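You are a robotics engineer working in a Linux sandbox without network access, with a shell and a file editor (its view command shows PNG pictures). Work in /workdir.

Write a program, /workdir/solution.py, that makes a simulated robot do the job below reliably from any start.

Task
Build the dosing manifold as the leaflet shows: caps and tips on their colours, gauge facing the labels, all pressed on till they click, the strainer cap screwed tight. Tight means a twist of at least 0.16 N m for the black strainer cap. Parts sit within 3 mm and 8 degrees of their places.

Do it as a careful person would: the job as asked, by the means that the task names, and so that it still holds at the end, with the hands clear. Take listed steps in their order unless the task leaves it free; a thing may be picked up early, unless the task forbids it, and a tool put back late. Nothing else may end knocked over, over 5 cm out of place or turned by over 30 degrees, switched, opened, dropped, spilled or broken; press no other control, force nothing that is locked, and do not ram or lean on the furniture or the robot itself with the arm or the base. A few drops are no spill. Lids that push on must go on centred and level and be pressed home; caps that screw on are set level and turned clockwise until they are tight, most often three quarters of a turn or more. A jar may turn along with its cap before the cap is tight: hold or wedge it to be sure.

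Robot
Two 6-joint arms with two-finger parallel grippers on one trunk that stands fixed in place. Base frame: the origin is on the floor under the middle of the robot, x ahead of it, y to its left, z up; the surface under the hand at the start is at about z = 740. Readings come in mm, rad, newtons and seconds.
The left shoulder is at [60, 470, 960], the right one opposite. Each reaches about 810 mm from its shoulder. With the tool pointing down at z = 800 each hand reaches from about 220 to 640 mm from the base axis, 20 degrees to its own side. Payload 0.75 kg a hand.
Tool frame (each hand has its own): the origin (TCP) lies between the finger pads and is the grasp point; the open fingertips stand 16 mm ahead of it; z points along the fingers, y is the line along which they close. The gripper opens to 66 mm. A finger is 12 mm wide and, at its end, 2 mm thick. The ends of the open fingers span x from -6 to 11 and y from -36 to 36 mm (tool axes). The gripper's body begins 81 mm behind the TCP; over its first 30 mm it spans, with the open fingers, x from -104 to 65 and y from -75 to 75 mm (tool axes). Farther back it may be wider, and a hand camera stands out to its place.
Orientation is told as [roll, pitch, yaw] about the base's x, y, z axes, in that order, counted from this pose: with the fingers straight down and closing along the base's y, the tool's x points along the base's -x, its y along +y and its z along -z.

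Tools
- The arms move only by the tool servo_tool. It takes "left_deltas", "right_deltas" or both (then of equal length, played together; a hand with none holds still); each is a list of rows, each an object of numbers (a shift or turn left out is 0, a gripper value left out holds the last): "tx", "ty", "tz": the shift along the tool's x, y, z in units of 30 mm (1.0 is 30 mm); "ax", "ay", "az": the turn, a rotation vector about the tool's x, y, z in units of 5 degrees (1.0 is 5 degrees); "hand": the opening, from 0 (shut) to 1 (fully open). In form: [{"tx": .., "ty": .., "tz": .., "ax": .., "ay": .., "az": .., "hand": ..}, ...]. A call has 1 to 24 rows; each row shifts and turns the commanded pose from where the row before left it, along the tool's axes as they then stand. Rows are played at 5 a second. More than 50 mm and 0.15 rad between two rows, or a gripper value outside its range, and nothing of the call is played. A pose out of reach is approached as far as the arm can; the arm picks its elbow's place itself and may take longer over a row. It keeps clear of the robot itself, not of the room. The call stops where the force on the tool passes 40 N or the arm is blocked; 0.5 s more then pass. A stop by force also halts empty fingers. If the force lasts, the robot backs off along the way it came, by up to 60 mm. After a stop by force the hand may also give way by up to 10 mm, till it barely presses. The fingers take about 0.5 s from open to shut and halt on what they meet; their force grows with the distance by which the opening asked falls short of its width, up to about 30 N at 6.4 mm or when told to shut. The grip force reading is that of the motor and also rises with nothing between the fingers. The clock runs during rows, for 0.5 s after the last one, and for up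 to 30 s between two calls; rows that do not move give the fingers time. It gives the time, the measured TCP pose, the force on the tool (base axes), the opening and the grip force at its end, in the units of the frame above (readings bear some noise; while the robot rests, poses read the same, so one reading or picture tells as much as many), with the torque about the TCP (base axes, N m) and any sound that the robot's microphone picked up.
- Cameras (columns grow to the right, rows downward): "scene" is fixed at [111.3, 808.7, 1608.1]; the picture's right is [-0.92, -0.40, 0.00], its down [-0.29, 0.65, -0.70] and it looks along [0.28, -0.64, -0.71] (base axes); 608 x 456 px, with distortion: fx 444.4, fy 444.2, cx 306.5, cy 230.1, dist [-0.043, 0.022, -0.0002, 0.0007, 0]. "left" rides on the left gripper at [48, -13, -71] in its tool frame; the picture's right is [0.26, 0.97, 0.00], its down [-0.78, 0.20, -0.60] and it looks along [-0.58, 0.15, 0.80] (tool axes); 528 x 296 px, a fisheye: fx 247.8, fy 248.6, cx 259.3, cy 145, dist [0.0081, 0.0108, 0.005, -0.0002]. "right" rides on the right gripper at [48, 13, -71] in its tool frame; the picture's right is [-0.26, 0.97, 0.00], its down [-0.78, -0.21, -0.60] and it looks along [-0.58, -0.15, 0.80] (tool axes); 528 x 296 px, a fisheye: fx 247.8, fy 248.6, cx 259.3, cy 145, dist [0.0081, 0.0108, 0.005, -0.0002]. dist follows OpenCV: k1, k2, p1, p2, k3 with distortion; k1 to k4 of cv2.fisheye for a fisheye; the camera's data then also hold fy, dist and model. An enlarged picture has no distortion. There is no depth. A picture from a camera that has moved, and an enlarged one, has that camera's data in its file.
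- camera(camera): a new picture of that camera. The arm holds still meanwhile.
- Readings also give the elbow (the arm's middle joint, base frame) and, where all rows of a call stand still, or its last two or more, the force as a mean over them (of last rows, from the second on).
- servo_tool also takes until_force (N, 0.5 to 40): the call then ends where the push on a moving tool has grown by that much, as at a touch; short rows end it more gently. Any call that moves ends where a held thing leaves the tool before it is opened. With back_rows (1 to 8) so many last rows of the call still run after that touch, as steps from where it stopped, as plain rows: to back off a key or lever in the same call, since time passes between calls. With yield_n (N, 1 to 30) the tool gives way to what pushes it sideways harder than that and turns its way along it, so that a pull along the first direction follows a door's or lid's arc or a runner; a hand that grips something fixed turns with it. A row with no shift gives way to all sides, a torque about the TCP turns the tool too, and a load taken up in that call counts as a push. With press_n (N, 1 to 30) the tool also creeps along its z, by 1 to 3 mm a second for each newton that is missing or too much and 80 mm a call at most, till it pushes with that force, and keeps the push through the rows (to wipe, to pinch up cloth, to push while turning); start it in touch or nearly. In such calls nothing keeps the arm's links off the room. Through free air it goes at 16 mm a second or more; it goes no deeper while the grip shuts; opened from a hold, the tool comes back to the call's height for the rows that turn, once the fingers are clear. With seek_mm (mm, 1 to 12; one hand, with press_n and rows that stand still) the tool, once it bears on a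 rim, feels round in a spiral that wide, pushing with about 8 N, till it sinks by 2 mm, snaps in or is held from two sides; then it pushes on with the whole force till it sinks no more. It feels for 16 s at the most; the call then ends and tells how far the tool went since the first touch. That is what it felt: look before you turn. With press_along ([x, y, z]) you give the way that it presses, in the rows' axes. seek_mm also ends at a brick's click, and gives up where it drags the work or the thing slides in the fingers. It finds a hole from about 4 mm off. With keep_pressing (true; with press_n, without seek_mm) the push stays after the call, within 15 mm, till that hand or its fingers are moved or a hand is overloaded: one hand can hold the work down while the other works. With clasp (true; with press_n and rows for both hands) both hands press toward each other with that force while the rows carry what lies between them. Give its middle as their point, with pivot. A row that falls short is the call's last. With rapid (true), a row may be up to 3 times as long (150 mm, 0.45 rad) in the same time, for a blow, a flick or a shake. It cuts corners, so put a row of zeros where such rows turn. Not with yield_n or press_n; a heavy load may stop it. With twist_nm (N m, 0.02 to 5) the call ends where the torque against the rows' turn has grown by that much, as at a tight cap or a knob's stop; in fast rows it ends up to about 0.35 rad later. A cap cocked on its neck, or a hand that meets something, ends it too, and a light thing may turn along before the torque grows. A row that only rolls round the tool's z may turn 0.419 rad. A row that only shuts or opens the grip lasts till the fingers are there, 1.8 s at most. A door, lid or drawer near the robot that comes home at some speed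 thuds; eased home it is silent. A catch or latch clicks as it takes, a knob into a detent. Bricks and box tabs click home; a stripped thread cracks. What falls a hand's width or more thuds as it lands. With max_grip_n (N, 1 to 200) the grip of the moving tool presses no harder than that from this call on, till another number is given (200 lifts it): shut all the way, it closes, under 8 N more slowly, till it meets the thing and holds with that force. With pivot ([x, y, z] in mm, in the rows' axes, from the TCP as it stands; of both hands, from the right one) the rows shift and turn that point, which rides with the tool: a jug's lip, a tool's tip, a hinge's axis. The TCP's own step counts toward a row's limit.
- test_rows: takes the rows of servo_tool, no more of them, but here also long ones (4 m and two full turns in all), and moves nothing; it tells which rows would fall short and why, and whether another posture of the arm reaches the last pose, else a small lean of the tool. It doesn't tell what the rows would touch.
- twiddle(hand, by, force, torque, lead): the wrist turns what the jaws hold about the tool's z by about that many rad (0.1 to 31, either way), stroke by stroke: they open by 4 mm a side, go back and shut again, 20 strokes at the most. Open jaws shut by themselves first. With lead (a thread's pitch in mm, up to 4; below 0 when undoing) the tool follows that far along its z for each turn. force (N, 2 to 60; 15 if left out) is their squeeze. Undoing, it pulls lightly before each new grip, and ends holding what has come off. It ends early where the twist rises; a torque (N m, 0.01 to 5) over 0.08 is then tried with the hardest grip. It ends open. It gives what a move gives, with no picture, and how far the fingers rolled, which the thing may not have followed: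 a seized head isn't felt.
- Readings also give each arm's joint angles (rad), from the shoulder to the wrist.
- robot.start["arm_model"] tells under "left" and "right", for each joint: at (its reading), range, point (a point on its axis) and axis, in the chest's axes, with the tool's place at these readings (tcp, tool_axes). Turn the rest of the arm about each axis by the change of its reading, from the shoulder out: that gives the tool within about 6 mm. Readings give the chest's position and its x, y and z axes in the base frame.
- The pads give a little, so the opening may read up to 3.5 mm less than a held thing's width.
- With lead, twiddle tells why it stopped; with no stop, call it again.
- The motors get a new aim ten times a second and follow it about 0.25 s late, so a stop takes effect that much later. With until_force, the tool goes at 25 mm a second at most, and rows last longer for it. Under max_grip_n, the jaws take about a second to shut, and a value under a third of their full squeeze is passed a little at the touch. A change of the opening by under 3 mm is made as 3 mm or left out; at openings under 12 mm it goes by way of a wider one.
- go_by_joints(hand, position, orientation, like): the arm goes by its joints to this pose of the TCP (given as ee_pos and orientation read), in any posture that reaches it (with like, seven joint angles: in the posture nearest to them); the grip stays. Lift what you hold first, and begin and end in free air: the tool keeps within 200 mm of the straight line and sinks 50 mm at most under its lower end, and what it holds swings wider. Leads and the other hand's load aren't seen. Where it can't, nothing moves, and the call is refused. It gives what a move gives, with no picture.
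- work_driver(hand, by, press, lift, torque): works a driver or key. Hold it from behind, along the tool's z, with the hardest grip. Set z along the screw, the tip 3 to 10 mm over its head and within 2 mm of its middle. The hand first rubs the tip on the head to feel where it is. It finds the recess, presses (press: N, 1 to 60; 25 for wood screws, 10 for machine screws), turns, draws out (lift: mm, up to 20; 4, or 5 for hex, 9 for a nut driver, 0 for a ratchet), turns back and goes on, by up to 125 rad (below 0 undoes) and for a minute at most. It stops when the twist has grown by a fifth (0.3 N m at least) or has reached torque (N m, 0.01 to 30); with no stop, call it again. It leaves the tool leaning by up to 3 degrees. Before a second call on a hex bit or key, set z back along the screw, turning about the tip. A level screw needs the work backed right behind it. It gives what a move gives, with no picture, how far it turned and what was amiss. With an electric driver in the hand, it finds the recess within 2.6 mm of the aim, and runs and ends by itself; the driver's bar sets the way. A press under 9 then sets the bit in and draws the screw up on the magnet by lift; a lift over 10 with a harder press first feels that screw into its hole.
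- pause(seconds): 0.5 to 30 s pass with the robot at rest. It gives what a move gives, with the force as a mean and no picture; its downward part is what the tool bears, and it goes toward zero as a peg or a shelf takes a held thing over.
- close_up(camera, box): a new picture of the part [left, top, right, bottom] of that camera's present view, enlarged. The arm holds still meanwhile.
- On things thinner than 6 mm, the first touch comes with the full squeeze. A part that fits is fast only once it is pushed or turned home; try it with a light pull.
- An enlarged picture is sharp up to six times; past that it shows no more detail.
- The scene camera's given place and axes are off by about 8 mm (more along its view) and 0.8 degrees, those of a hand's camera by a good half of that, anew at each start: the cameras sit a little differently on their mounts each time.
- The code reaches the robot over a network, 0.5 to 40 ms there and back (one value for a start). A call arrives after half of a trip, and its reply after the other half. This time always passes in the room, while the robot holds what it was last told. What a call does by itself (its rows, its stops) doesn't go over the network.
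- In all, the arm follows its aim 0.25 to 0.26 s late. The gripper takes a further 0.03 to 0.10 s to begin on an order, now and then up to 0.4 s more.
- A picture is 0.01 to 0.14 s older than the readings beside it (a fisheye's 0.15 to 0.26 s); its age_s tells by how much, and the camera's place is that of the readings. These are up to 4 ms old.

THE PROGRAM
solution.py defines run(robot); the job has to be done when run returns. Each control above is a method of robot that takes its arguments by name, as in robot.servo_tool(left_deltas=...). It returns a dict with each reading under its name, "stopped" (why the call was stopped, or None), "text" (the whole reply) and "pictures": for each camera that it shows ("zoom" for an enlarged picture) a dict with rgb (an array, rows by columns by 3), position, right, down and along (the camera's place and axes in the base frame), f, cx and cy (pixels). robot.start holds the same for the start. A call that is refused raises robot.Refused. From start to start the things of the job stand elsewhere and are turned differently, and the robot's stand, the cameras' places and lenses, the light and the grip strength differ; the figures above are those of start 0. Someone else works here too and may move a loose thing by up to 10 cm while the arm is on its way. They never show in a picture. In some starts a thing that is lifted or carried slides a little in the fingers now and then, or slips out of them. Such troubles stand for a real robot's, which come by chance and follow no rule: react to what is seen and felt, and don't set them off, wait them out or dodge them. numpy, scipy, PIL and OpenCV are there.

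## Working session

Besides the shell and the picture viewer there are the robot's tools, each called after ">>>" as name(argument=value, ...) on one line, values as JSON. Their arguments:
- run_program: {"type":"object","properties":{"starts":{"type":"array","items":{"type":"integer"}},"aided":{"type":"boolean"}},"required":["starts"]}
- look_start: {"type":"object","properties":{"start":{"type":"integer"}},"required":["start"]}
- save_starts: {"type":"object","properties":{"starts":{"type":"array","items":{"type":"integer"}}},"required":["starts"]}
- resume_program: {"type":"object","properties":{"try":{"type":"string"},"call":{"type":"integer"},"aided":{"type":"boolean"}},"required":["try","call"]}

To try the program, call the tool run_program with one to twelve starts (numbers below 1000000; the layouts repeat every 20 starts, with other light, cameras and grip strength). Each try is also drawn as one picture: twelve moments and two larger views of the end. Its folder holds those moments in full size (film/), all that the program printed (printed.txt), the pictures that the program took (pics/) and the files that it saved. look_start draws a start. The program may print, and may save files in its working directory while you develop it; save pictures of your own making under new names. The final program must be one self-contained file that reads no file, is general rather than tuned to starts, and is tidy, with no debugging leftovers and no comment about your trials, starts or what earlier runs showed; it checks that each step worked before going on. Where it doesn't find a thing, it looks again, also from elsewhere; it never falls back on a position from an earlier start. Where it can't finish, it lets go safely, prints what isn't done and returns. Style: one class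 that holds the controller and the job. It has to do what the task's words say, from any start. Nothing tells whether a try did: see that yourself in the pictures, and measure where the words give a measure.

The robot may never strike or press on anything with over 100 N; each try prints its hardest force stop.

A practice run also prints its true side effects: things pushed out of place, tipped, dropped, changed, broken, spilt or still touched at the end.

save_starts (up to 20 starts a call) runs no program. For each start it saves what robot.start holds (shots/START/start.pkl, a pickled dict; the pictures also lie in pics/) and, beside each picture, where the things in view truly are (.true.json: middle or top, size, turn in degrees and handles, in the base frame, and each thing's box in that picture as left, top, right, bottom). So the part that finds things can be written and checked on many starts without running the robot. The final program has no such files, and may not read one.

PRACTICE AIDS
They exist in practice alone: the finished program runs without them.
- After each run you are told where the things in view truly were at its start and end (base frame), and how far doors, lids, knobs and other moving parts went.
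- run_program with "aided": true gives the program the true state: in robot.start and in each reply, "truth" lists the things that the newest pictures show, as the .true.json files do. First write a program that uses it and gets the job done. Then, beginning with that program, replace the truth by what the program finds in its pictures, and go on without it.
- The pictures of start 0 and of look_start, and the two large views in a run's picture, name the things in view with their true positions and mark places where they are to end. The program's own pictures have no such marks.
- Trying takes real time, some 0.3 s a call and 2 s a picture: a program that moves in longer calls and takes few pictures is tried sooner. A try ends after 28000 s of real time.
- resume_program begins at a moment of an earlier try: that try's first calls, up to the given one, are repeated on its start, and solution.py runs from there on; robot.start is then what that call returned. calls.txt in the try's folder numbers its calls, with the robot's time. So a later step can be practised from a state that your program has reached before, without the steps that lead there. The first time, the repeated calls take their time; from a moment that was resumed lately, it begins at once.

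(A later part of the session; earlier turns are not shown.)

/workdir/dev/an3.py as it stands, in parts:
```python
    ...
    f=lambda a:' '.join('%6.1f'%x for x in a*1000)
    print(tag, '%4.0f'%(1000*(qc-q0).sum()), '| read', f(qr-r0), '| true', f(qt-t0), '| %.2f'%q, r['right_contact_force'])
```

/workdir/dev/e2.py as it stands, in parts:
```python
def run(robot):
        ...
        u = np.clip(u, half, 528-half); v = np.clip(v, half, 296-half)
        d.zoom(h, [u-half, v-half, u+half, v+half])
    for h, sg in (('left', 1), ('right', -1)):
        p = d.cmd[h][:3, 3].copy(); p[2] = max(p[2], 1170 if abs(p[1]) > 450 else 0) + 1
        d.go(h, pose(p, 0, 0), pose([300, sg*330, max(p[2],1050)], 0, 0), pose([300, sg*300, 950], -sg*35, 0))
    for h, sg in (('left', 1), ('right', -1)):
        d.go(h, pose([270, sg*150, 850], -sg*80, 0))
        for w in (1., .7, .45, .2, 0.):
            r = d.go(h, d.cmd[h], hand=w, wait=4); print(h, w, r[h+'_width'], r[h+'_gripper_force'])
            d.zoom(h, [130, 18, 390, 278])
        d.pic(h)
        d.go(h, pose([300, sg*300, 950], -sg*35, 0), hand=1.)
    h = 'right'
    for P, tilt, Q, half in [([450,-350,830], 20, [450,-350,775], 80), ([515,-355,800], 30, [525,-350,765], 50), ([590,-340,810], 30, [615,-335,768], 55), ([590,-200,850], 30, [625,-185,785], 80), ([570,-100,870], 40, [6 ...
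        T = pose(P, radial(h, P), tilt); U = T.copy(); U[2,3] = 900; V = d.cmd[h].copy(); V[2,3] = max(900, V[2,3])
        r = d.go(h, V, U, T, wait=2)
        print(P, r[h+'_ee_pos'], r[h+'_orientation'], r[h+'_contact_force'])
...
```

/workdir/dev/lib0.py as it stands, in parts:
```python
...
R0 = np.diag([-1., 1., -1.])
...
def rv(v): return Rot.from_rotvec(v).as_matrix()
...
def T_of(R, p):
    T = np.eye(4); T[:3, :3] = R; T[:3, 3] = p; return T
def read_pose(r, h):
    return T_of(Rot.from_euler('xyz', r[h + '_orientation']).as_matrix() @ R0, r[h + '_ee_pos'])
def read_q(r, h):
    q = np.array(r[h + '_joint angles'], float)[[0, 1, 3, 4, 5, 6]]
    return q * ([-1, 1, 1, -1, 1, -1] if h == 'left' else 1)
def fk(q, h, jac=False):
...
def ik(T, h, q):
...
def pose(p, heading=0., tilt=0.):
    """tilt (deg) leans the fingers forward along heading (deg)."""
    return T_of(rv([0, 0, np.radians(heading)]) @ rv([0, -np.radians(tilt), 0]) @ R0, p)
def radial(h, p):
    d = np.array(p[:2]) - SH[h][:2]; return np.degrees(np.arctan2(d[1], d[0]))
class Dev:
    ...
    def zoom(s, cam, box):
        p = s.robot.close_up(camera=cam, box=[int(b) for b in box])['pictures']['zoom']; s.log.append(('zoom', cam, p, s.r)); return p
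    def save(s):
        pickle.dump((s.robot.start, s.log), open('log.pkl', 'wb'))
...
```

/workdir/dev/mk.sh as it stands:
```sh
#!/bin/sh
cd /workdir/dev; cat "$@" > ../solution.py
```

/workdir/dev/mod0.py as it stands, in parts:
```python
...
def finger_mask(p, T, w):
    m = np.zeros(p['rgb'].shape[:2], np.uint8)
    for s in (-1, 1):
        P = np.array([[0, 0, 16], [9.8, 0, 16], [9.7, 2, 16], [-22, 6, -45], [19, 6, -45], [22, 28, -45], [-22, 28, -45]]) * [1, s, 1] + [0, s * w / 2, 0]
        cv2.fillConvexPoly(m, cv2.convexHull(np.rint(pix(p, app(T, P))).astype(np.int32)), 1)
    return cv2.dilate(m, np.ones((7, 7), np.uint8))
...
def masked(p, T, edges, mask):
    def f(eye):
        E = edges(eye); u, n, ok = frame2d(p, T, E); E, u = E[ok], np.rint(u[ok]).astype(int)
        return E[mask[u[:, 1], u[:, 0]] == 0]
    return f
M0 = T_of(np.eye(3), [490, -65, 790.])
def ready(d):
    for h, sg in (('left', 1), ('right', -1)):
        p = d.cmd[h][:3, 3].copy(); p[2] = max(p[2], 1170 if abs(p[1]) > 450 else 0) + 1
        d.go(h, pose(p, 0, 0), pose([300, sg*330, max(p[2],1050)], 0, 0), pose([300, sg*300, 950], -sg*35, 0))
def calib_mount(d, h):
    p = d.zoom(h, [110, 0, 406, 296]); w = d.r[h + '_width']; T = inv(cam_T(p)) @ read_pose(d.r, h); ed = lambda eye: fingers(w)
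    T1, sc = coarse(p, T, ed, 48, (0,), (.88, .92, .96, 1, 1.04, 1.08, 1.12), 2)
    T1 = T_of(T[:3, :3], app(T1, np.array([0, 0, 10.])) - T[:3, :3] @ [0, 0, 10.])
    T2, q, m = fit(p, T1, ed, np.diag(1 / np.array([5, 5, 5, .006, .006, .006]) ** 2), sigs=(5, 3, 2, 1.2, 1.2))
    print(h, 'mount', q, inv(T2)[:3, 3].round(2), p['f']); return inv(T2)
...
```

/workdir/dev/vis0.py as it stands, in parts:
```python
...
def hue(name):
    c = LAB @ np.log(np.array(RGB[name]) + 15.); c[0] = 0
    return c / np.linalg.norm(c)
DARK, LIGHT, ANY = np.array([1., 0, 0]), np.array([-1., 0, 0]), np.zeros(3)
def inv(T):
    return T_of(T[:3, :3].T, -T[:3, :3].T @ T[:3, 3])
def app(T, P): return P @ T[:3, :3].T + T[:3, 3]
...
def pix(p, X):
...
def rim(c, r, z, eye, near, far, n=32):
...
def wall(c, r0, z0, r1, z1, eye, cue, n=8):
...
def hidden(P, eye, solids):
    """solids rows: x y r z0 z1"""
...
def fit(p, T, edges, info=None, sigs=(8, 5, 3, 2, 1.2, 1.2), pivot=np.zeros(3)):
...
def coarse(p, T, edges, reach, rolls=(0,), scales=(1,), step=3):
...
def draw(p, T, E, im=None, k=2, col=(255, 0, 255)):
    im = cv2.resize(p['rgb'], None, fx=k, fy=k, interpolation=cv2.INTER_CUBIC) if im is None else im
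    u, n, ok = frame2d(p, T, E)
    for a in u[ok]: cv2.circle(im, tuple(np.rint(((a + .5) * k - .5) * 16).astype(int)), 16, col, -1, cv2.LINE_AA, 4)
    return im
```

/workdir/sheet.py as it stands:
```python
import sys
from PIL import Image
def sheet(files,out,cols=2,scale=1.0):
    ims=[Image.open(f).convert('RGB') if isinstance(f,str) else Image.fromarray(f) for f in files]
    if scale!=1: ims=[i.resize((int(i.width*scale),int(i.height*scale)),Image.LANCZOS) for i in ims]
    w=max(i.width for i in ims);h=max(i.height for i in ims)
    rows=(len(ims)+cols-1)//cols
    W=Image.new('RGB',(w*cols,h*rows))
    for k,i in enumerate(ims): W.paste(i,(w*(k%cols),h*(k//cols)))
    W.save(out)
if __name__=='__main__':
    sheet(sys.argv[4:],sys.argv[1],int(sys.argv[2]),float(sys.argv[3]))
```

```bash
cd /workdir/dev; cat > ctl0.py <<'EOF'
BAND = np.array([3.5, 15, 6, 3, 4, 4]) * 1e-3
KP = np.array([150, 200, 200, 20, 40, 20.])
def shape(kind, col=None):
    h = -hue(col) if col else None
    if kind == 'insert': return dict(r=10.2, grip=26., rims=[(10.15, 31.6, LIGHT, ANY), (10.2, 18.3, ANY, None), (3, 32, DARK, DARK)], walls=[(10.2, 19, 10.2, 31, ANY)], solids=[(10.2, 18, 31.6), (8, 0, 18)])
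    if kind == 'holder': return dict(rims=[(12, 0, DARK, None)], walls=[(12, 0, 12, 7.5, DARK)], solids=[(12, 0, 8)])
    if kind == 'cap': return dict(r=16.4, grip=28., rims=[(16.35, 0, h, None), (16.3, 39.2, None, h)], walls=[(16.4, 0, 16.4, 39, h)], solids=[(16.3, 0, 39)])
    if kind == 'tip': return dict(r=7., grip=11., rims=[(6.97, 0, h, None), (6.97, 14.95, LIGHT, None), (2.65, 25.2, LIGHT, h)], walls=[(6.97, 0, 6.97, 15, h), (4.6, 18, 2.65, 25.2, h)], solids=[(6.97, 0, 14.95), (2.6, 15, 25)])
    if kind == 'strainer': return dict(r=8.75, grip=26., rims=[(8.73, 0, ANY, None), (8.5, 31, LIGHT, ANY)], walls=[(8.73, 0, 8.73, 30, ANY)], solids=[(8.7, 0, 30.9)])
    if kind == 'lid': return dict(r=17.3, grip=26., rims=[(17.2, 0, DARK, None), (17.2, 35.8, None, DARK)], walls=[(17.2, 0, 17.2, 35, DARK)], solids=[(17.2, 0, 35.8)])
def lathe(*shapes):
    def f(eye):
        c = np.zeros(2); E = []; S = []
        for s in shapes:
            E += [rim(c, r, z, eye, a, b, 40) for r, z, a, b in s['rims']] + [wall(c, *w[:4], eye, w[4], 12) for w in s['walls']]; S += [[0, 0, *x] for x in s['solids']]
        E = np.vstack(E); return E[~hidden(E[:, :3], eye, S)]
    return f
GP = np.array([4.3, 0, 11.])
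class Arm:
    def __init__(s, d, h):
        s.d, s.h = d, h; s.G = np.eye(4); s.c = np.zeros(6); s.n = 0; s.mount = None
    def sync(s, T):
        e = Rot.from_matrix(T[:3, :3] @ R0).as_euler('xyz')
        s.d.r = s.d.robot.go_by_joints(hand=s.h, position=T[:3, 3].tolist(), orientation=e.tolist()); s.d.cmd[s.h] = T.copy()
    def q(s): return ik(read_pose(s.d.r, s.h), s.h, read_q(s.d.r, s.h))
    def true(s): return read_pose(s.d.r, s.h) @ s.G
    def go(s, *Ts, learn=True, force=0., **k):
        h = s.h; q = q0 = s.q(); out = []; lag = ik(s.d.cmd[h], h, q) - q
        for T in Ts:
            g = ik(T @ inv(s.G), h, q); sg = np.clip((g - q) / .001, -1, 1); lag = s.c + sg * BAND + (1 - abs(sg)) * np.clip(lag - s.c, -BAND, BAND)
            J = fk(g, h, True)[1]
            out.append(fk(g + lag - force * J[2] / 1000 / KP, h)); last = g - q; q = g
        r = s.d.go(h, *out, **k)
        if r['stopped']: s.d.cmd[h] = read_pose(r, h)
        elif learn:
            q1 = s.q(); e = ik(s.d.cmd[h], h, q1) - q1; moved = (abs(last) > .004) & (abs(q1 - q0) > .003)
            s.c = np.where(moved, .4 * s.c + .6 * (e - np.sign(last) * BAND), np.clip(s.c, e - BAND * 1.2, e + BAND * 1.2))
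        extra = [l for l in r['text'].split('\n') if not l.startswith(('left', 'right', 'chest', 't:'))]
        err = s.true()[:3, 3] - Ts[-1][:3, 3]
        print('  go err', err.round(1), 'F', r[h + '_contact_force'], 'w', r[h + '_width'], extra or '')
        return r
    def hand(s, w, **k):
        s.d.r = r = s.d.robot.servo_tool(**{s.h + '_deltas': [{'hand': w / 66}]}, **k)
        print('  hand', r[s.h + '_width'], r[s.h + '_gripper_force'], r['stopped'], [l for l in r['text'].split('\n') if not l.startswith(('left', 'right', 'chest', 't:'))])
    def snap(s):
        s.p = s.d.zoom(s.h, [110, 0, 406, 296]); s.d.log = []; s.mask = finger_mask(s.p, inv(s.mount), s.d.r[s.h + '_width']); s.im = None
    def show(s, T, ed):
        s.im = draw(s.p, T, ed(inv(T)[:3, 3]), s.im); Image.fromarray(s.im).save('dbg%03d.jpg' % s.n, quality=90)
    def see_manifold(s, wide=False, mask=None):
        p = s.p; T = inv(s.true() @ s.mount) @ M0; mask = s.mask if mask is None else mask
        T0 = T
        T, sc = coarse(p, T, masked(p, T, manifold, mask), 72, np.radians([-6, -3, 0, 3, 6]), (.85, .92, 1, 1.08), 4) if wide else coarse(p, T, masked(p, T, manifold, mask), 21)
        for k in range(2): T, q, m = fit(p, T, masked(p, T, manifold, mask), np.diag(1 / np.array([9, 9, 9, .03, .03, .03]) ** 2), sigs=(6, 4, 2) if k == 0 else (1.5, 1.2), pivot=inv(T)[:3, 3])
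        old = s.true(); s.G = inv(read_pose(s.d.r, s.h)) @ M0 @ inv(T) @ inv(s.mount); s.show(T, masked(p, T, manifold, mask))
        print('  manifold q %.2f' % q, 'shift', (s.true() - old)[:3, 3].round(1))
    def see_part(s, pos, ed):
        p = s.p; C = s.true() @ s.mount; T = inv(C) @ T_of(np.eye(3), pos)
        T1, sc = coarse(p, T, masked(p, T, ed, s.mask), 42, (0,), (.94, 1, 1.06), 3); T = T_of(T[:3, :3], app(T1, np.array([0, 0, 15.])) - T[:3, 2] * 15)
        T, q, m = fit(p, T, masked(p, T, ed, s.mask), np.diag(1 / np.array([9, 9, 9, .015, .015, 1e-4]) ** 2), pivot=np.array([0, 0, 15.]))
        W = C @ T; s.show(T, ed); print('  part q %.2f' % q, W[:3, 3].round(1), np.degrees(W[:2, 2]).round(1)); return app(W, np.array([0, 0, 15.])) - [0, 0, 15]
    def see_held(s, H, ed):
        p = s.p; T = inv(s.mount) @ H
        T, q, m = fit(p, T, masked(p, T, ed, s.mask), np.diag(1 / np.array([3, 3, 3, .05, .05, 1e-4]) ** 2), pivot=np.array([0, 0, 15.]))
        N = s.mount @ T; D = inv(H) @ N; s.show(T, ed); print('  held q %.2f' % q, D[:3, 3].round(1), np.degrees(D[:2, 2]).round(1), 'tool', N[:3, 3].round(1)); return N
def grip_pose(P, hg, heading, tilt):
    T = pose([0, 0, 0], heading, tilt); T[:3, 3] = np.array(P) + [0, 0, hg] - T[:3, :3] @ GP; return T
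def up(T, z): T = T.copy(); T[2, 3] += z; return T
from PIL import Image
def setup(robot, hands):
    d = Dev(robot); ready(d); A = {}
    for h in hands:
        sg = 1 if h == 'left' else -1
        a = A[h] = Arm(d, h); a.sync(pose([305, sg*290, 950], -sg*35, 0)); a.mount = calib_mount(d, h)
        P = [440, -130, 910] if h == 'right' else [430, 50, 910]
        a.go(pose(P, radial(h, P), 10)); a.snap(); a.n += 1; a.see_manifold(True)
        if len(hands) > 1: a.go(pose([305, sg*290, 950], -sg*35, 0))
    return d, A
def pick(a, pos, sh, tilt, ed, heading=None):
    h = a.h; hd = radial(h, pos) if heading is None else heading; pos = np.array(pos, float)
    T = grip_pose(pos, sh['grip'], hd, tilt); U = T.copy(); U[2, 3] = 900; V = a.true(); V[2, 3] = max(V[2, 3], 890)
    a.go(V, U, up(T, 40), hand=(2 * sh['r'] + 20) / 66); a.snap(); a.n += 1; pos = a.see_part(pos, ed)
    a.go(up(grip_pose(pos, sh['grip'], hd, tilt), 15)); a.snap(); a.n += 1; pos = a.see_part(pos, ed)
    a.go(grip_pose(pos, sh['grip'], hd, tilt)); a.snap(); a.n += 1; pos = a.see_part(pos, ed)
    a.hand(0); H = inv(a.true()) @ T_of(np.eye(3), pos)
    a.go(up(a.true(), 50), step=15); a.snap(); a.n += 1
    return a.see_held(H, lathe(sh))
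def carry_pose(a, H, target, heading):
    """tool pose that stands the held part upright at target, with the tool heading as asked"""
    z = H[:3, 2]; x = np.cross([0, -1., 0], z); x /= np.linalg.norm(x); x *= -1
    Hn = T_of(np.c_[x, np.cross(z, x), z], H[:3, 3])
    return T_of(rv([0, 0, np.radians(heading)]), target) @ inv(Hn)
def held_mask(a, H, sh):
    m = a.mask.copy(); t = np.linspace(0, 6.28, 20)
    for r, z0, z1 in sh['solids']:
        P = np.vstack([np.c_[(r + .8) * np.cos(t), (r + .8) * np.sin(t), z + 0 * t] for z in (z0 - .8, z1)])
        cv2.fillConvexPoly(m, cv2.convexHull(np.rint(pix(a.p, app(inv(a.mount) @ H, P))).astype(np.int32)), 1)
    return m
def place(a, H, sh, mouth, depth):
    h = a.h; hd = radial(h, mouth); mouth = np.array(mouth, float)
    T = carry_pose(a, H, mouth, hd); V = a.true(); V[2, 3] = T[2, 3] + 50
    a.go(V, up(T, 50), up(T, 25))
    for z in (12, 5, None):
        a.snap(); a.n += 1; H = a.see_held(H, lathe(sh)); a.see_manifold(mask=held_mask(a, H, sh))
        W = a.true() @ H; print(' off', (W[:3, 3] - mouth).round(2), np.degrees(W[:2, 2]).round(1))
        T = carry_pose(a, H, mouth, hd)
        if z: a.go(up(T, z))
    def rep():
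        nonlocal H
        a.snap(); a.n += 1; H = a.see_held(H, lathe(sh)); a.see_manifold(mask=held_mask(a, H, sh))
        W = a.true() @ H; print(' off', (W[:3, 3] - mouth).round(2), np.degrees(W[:2, 2]).round(1))
    a.go(up(T, -depth), learn=False, step=8); rep()
    for F in (5, 10, 15, 20, 25, 30):
        print('press', F); r = a.go(up(T, -depth), force=F, learn=False, step=8); rep()
        if 'click' in r['text'] or r['stopped']: break
    a.go(a.true(), learn=False); a.hand(2 * sh['r'] + 12); a.snap(); a.n += 1; a.see_manifold(); a.go(up(a.true(), 50))
EOF
cat > e5.py <<'EOF'
def run(robot):
    d, A = setup(robot, ['right']); a = A['right']
    sh = shape('insert'); H = pick(a, [615, -270, 750], sh, 25, lathe(sh, shape('holder')))
    place(a, H, sh, [513, -177, 810], 18)
EOF
./mk.sh lib0.py vis0.py mod0.py ctl0.py e5.py
```

```text
(no output)
```

>>> run_program(starts=[0])

```text
start 0: the program ran to its end; ended at 30 s after 39 calls; force stops 0; side effects: none; picture: runs/010_start0/film.png
truly, at the start (base frame, mm): white venturi insert middle [615.0, 205.0, 766.0], turned -90.0 degrees; white venturi insert middle [615.0, 140.0, 766.0], turned -90.0 degrees; white venturi insert middle [615.0, -270.0, 766.0], turned -90.0 degrees; white venturi insert middle [615.0, -335.0, 766.0], turned -90.0 degrees; steel mesh strainer middle [625.0, 60.0, 766.0], turned -90.0 degrees; red valve cap middle [450.0, -275.0, 770.0], turned -90.0 degrees; red metering tip middle [525.0, 220.0, 763.0], turned -90.0 degrees; yellow valve cap middle [450.0, 145.0, 770.0], turned -90.0 degrees; yellow metering tip middle [525.0, -350.0, 763.0], turned -90.0 degrees; blue valve cap middle [450.0, -350.0, 770.0], turned -90.0 degrees; blue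 metering tip middle [525.0, 150.0, 763.0], turned -90.0 degrees; green valve cap middle [450.0, 220.0, 770.0], turned -90.0 degrees; green metering tip middle [525.0, -280.0, 763.0], turned -90.0 degrees; black strainer cap middle [625.0, -65.0, 769.0], turned -90.0 degrees; pressure gauge middle [625.0, -185.0, 784.0], turned -90.0 degrees; orange towel middle [542.0, -520.0, 763.0], its own corners [[518.0, -564.0, 743.0], [651.0, -635.0, 751.0], [655.0, -569.0, 765.0], [405.0, -508.0, 743.0]], 26% lying open
truly, at the end (base frame, mm): white venturi insert middle [615.0, 205.0, 766.0], turned -90.0 degrees; white venturi insert middle [615.0, 140.0, 766.0], turned -90.0 degrees; white venturi insert middle [489.0, -192.0, 808.0], turned -46.0 degrees; white venturi insert middle [615.0, -335.0, 766.0], turned -90.0 degrees; steel mesh strainer middle [625.0, 60.0, 766.0], turned -90.0 degrees; red valve cap middle [450.0, -275.0, 770.0], turned -90.0 degrees; red metering tip middle [525.0, 220.0, 763.0], turned -90.0 degrees; yellow valve cap middle [450.0, 145.0, 770.0], turned -90.0 degrees; yellow metering tip middle [525.0, -350.0, 763.0], turned -90.0 degrees; blue valve cap middle [450.0, -350.0, 770.0], turned -90.0 degrees; blue metering tip middle [525.0, 150.0, 763.0], turned -90.0 degrees; green valve cap middle [450.0, 220.0, 770.0], turned -90.0 degrees; green metering tip middle [525.0, -280.0, 763.0], turned -90.0 degrees; black strainer cap middle [625.0, -65.0, 769.0], turned -90.0 degrees; pressure gauge middle [625.0, -185.0, 784.0], turned -90.0 degrees; manifold block middle [490.0, -62.0, 780.0], turned -90.0 degrees
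5 -3.1] F [2.4, 0.8, 4.0] w 40.0 
  part q 0.77 [ 603.7 -274.6  747.6] [-1.1  0.2]
  go err [-0.  -0.9  0.2] F [3.2, -0.5, 4.2] w 40.0 
  part q 0.84 [ 605.6 -277.4  751.2] [-1.5  0.4]
  hand 18.5 30.0 None []
  go err [-2.6  3.5 -3.1] F [1.9, 1.0, -8.3] w 18.5 
  held q 0.40 [ 1.7  1.3 -2.2] [1.1 1.3] tool [10.3 -0.3 33.1]
  go err [-1.8  4.3 -0.4] F [2.0, 1.0, 5.0] w 18.5 
  held q 0.22 [ 3.  -0.3 -2.1] [-0.5 -0.4] tool [ 8.7 -1.6 36.2]
  manifold q 0.93 shift [6.5 7.7 4.1]
 off [ 7.9  12.97 26.75] [-0.8 -1.1]
  go err [-0.1  1.1 -0.8] F [13.9, 9.5, -5.0] w 18.5 
  held q 0.25 [ 2.2 -0.1 -0.8] [-1.9  0.1] tool [ 7.2 -2.4 37.7]
  manifold q 0.90 shift [ 0.8  2.6 -2.2]
 off [2.79 4.34 8.26] [-1.8 -0.6]
  go err [-2.   0.3 -2.2] F [-10.9, -7.0, 1.0] w 18.5 
  held q 0.31 [ 0.7  0.9 -0.4] [-0.2 -1.2] tool [ 6.5 -1.8 38.5]
  manifold q 0.89 shift [-0.3 -2.4  1.4]
 off [-1.33 -1.29  3.91] [-0.6 -1. ]
  go err [ 5.   1.4 12.2] F [-7.4, -6.8, 12.4] w 18.5 
  held q 0.33 [-1.   0.2  1.3] [-1.3  1.2] tool [ 6.7 -1.2 37. ]
  manifold q 0.88 shift [-1.3 -1.3 -3. ]
 off [ 2.88  0.16 -7.49] [-1.7  0.8]
press 5
  go err [5.4 1.4 8.2] F [9.2, 4.2, 14.4] w 18.5 
  held q 0.26 [-1.7 -0.2  2.1] [-0.8 -0.7] tool [ 7.5 -0.8 34.4]
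  manifold q 0.87 shift [ 0.4  0.5 -0.3]
 off [ 3.81  1.56 -6.51] [-3.3 -0.3]
press 10
  go err [5.7 1.9 7.9] F [13.5, 6.7, 17.8] w 18.3 
  held q 0.32 [-5.3 -0.3  3.6] [ 2.1 -0.2] tool [10.9  0.7 29.2]
  manifold q 0.89 shift [0.1 0.1 0. ]
 off [-1.35  0.01 -3.29] [-1.2  0. ]
press 15
  go err [ 2.2 -0.5  5.5] F [3.8, 2.2, 26.0] w 18.8 
  held q 0.29 [2.6 0.9 0.1] [ 0.7 -0.3] tool [ 8.4  0.7 30.3]
  manifold q 0.89 shift [1.5 0.6 1. ]
 off [-1.62 -0.46 -4.64] [0.3 0.1]
press 20
  go err [-14.   -8.9 -21.3] F [2.5, 1.8, 18.9] w 13.2 
  held q 0.30 [ 3.6  0.7 -1.7] [-1.5 -0.3] tool [ 5.8  0.2 33.3]
  manifold q 0.80 shift [2.8 1.3 7.1]
 off [-15.09  -7.96 -27.64] [2.2 1.8]
press 25
  go err [-11.3  -7.5 -14.3] F [-2.9, -0.4, 15.8] w 13.2 
  held q 0.24 [ 0.2 -0.1 -0.2] [-0.2 -1.6] tool [ 5.8  0.  33.6]
  manifold q 0.71 shift [-4.  -2.  -7.3]
 off [-19.58 -10.32 -35.3 ] [3.2 0.8]
press 30
  go err [-15.3  -9.8 -21.5] F [1.7, 1.3, 12.2] w 13.0 
  held q 0.28 [-1.8 -0.1  0.8] [1.2 0.1] tool [ 7.   0.6 32.2]
  manifold q 0.75 shift [ 0.   0.2 -0.1]
 off [-21.35 -10.71 -34.43] [4.6 1. ]
  go err [-0.3 -0.1  0.2] F [6.7, 5.6, 1.3] w 13.0 
  hand 31.9 0.1 None []
  manifold q 0.52 shift [ 0.2 -0.2 -0.3]
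  go err [-0.6  0.1  5.4] F [0.0, 0.1, -7.3] w 32.1
```

```bash
cd /workdir; R=$(ls -d runs/* | tail -1); head -30 $R/printed.txt; python3 sheet.py /tmp/a.png 5 0.38 $R/dbg*.jpg
```

```text
right mount 0.993693275953594 [ 50.33  14.91 -61.79] 336.9
  go err [ -4.4  -1.9 -12.5] F [-10.6, -9.2, -0.7] w 65.9 
  manifold q 0.96 shift [-4.1 -8.   0.5]
  go err [ 0.7 -8.7 -6. ] F [2.8, 0.5, 4.1] w 40.0 
  part q 0.78 [ 605.3 -277.3  744.2] [-0.7  0.4]
  go err [-0.5  3.5 -3.1] F [2.4, 0.8, 4.0] w 40.0 
  part q 0.77 [ 603.7 -274.6  747.6] [-1.1  0.2]
  go err [-0.  -0.9  0.2] F [3.2, -0.5, 4.2] w 40.0 
  part q 0.84 [ 605.6 -277.4  751.2] [-1.5  0.4]
  hand 18.5 30.0 None []
  go err [-2.6  3.5 -3.1] F [1.9, 1.0, -8.3] w 18.5 
  held q 0.40 [ 1.7  1.3 -2.2] [1.1 1.3] tool [10.3 -0.3 33.1]
  go err [-1.8  4.3 -0.4] F [2.0, 1.0, 5.0] w 18.5 
  held q 0.22 [ 3.  -0.3 -2.1] [-0.5 -0.4] tool [ 8.7 -1.6 36.2]
  manifold q 0.93 shift [6.5 7.7 4.1]
 off [ 7.9  12.97 26.75] [-0.8 -1.1]
  go err [-0.1  1.1 -0.8] F [13.9, 9.5, -5.0] w 18.5 
  held q 0.25 [ 2.2 -0.1 -0.8] [-1.9  0.1] tool [ 7.2 -2.4 37.7]
  manifold q 0.90 shift [ 0.8  2.6 -2.2]
 off [2.79 4.34 8.26] [-1.8 -0.6]
  go err [-2.   0.3 -2.2] F [-10.9, -7.0, 1.0] w 18.5 
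  held q 0.31 [ 0.7  0.9 -0.4] [-0.2 -1.2] tool [ 6.5 -1.8 38.5]
  manifold q 0.89 shift [-0.3 -2.4  1.4]
 off [-1.33 -1.29  3.91] [-0.6 -1. ]
  go err [ 5.   1.4 12.2] F [-7.4, -6.8, 12.4] w 18.5 
  held q 0.33 [-1.   0.2  1.3] [-1.3  1.2] tool [ 6.7 -1.2 37. ]
  manifold q 0.88 shift [-1.3 -1.3 -3. ]
 off [ 2.88  0.16 -7.49] [-1.7  0.8]
press 5
  go err [5.4 1.4 8.2] F [9.2, 4.2, 14.4] w 18.5 
```

View /tmp/a.png

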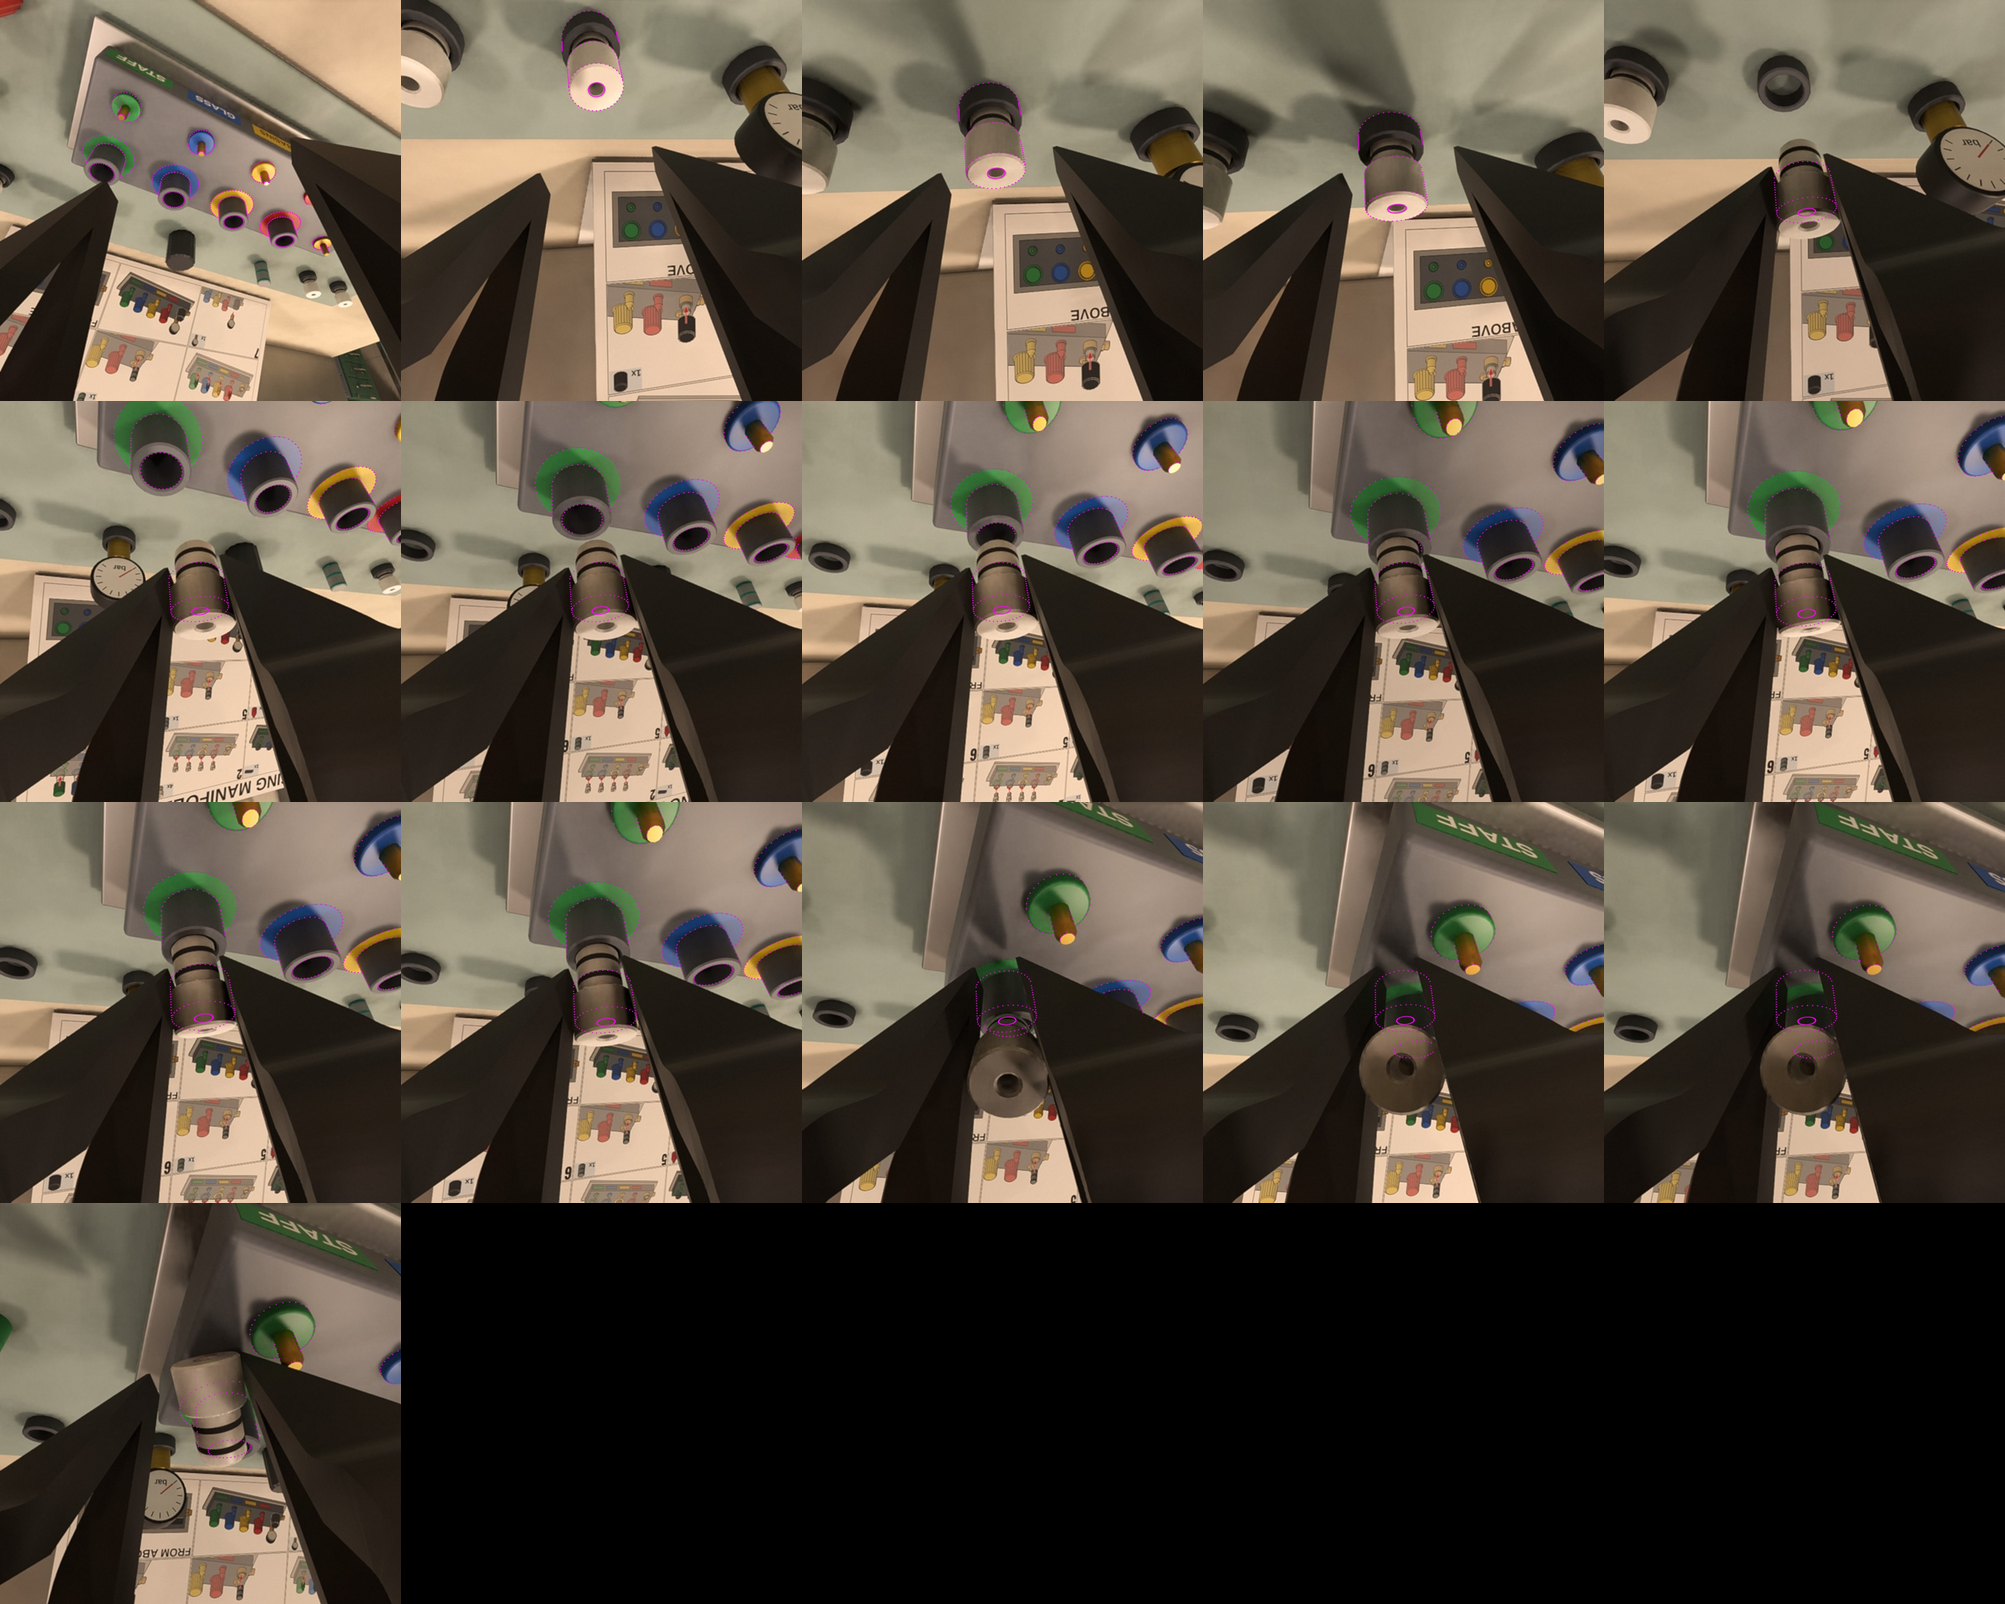

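```bash
cd /workdir; ls; ls dev runs; wc -l dev/*.py; cat dev/mk.sh
```

```text
dev
pics
runs
sheet.py
shots
solution.py
start0
dev:
an3.py
an4.py
ctl0.py
e1.py
e2.py
e3.py
e4.py
e5.py
err.pkl
fing.py
fing2.py
geo.py
geo2.py
jl.py
lib0.py
mk.sh
mod0.py
util.py
vis0.py

runs:
002_start1
003_start5
004_start5
005_start5
006_start0
007_start10
008_start0
009_start3
009_start6
010_start0
   10 dev/an3.py
   17 dev/an4.py
  115 dev/ctl0.py
   23 dev/e1.py
   34 dev/e2.py
   14 dev/e3.py
   12 dev/e4.py
    4 dev/e5.py
   23 dev/fing.py
   50 dev/fing2.py
   44 dev/geo.py
   39 dev/geo2.py
   12 dev/jl.py
   82 dev/lib0.py
   52 dev/mod0.py
   10 dev/util.py
  128 dev/vis0.py
  669 total
#!/bin/sh
cd /workdir/dev; cat "$@" > ../solution.py
```

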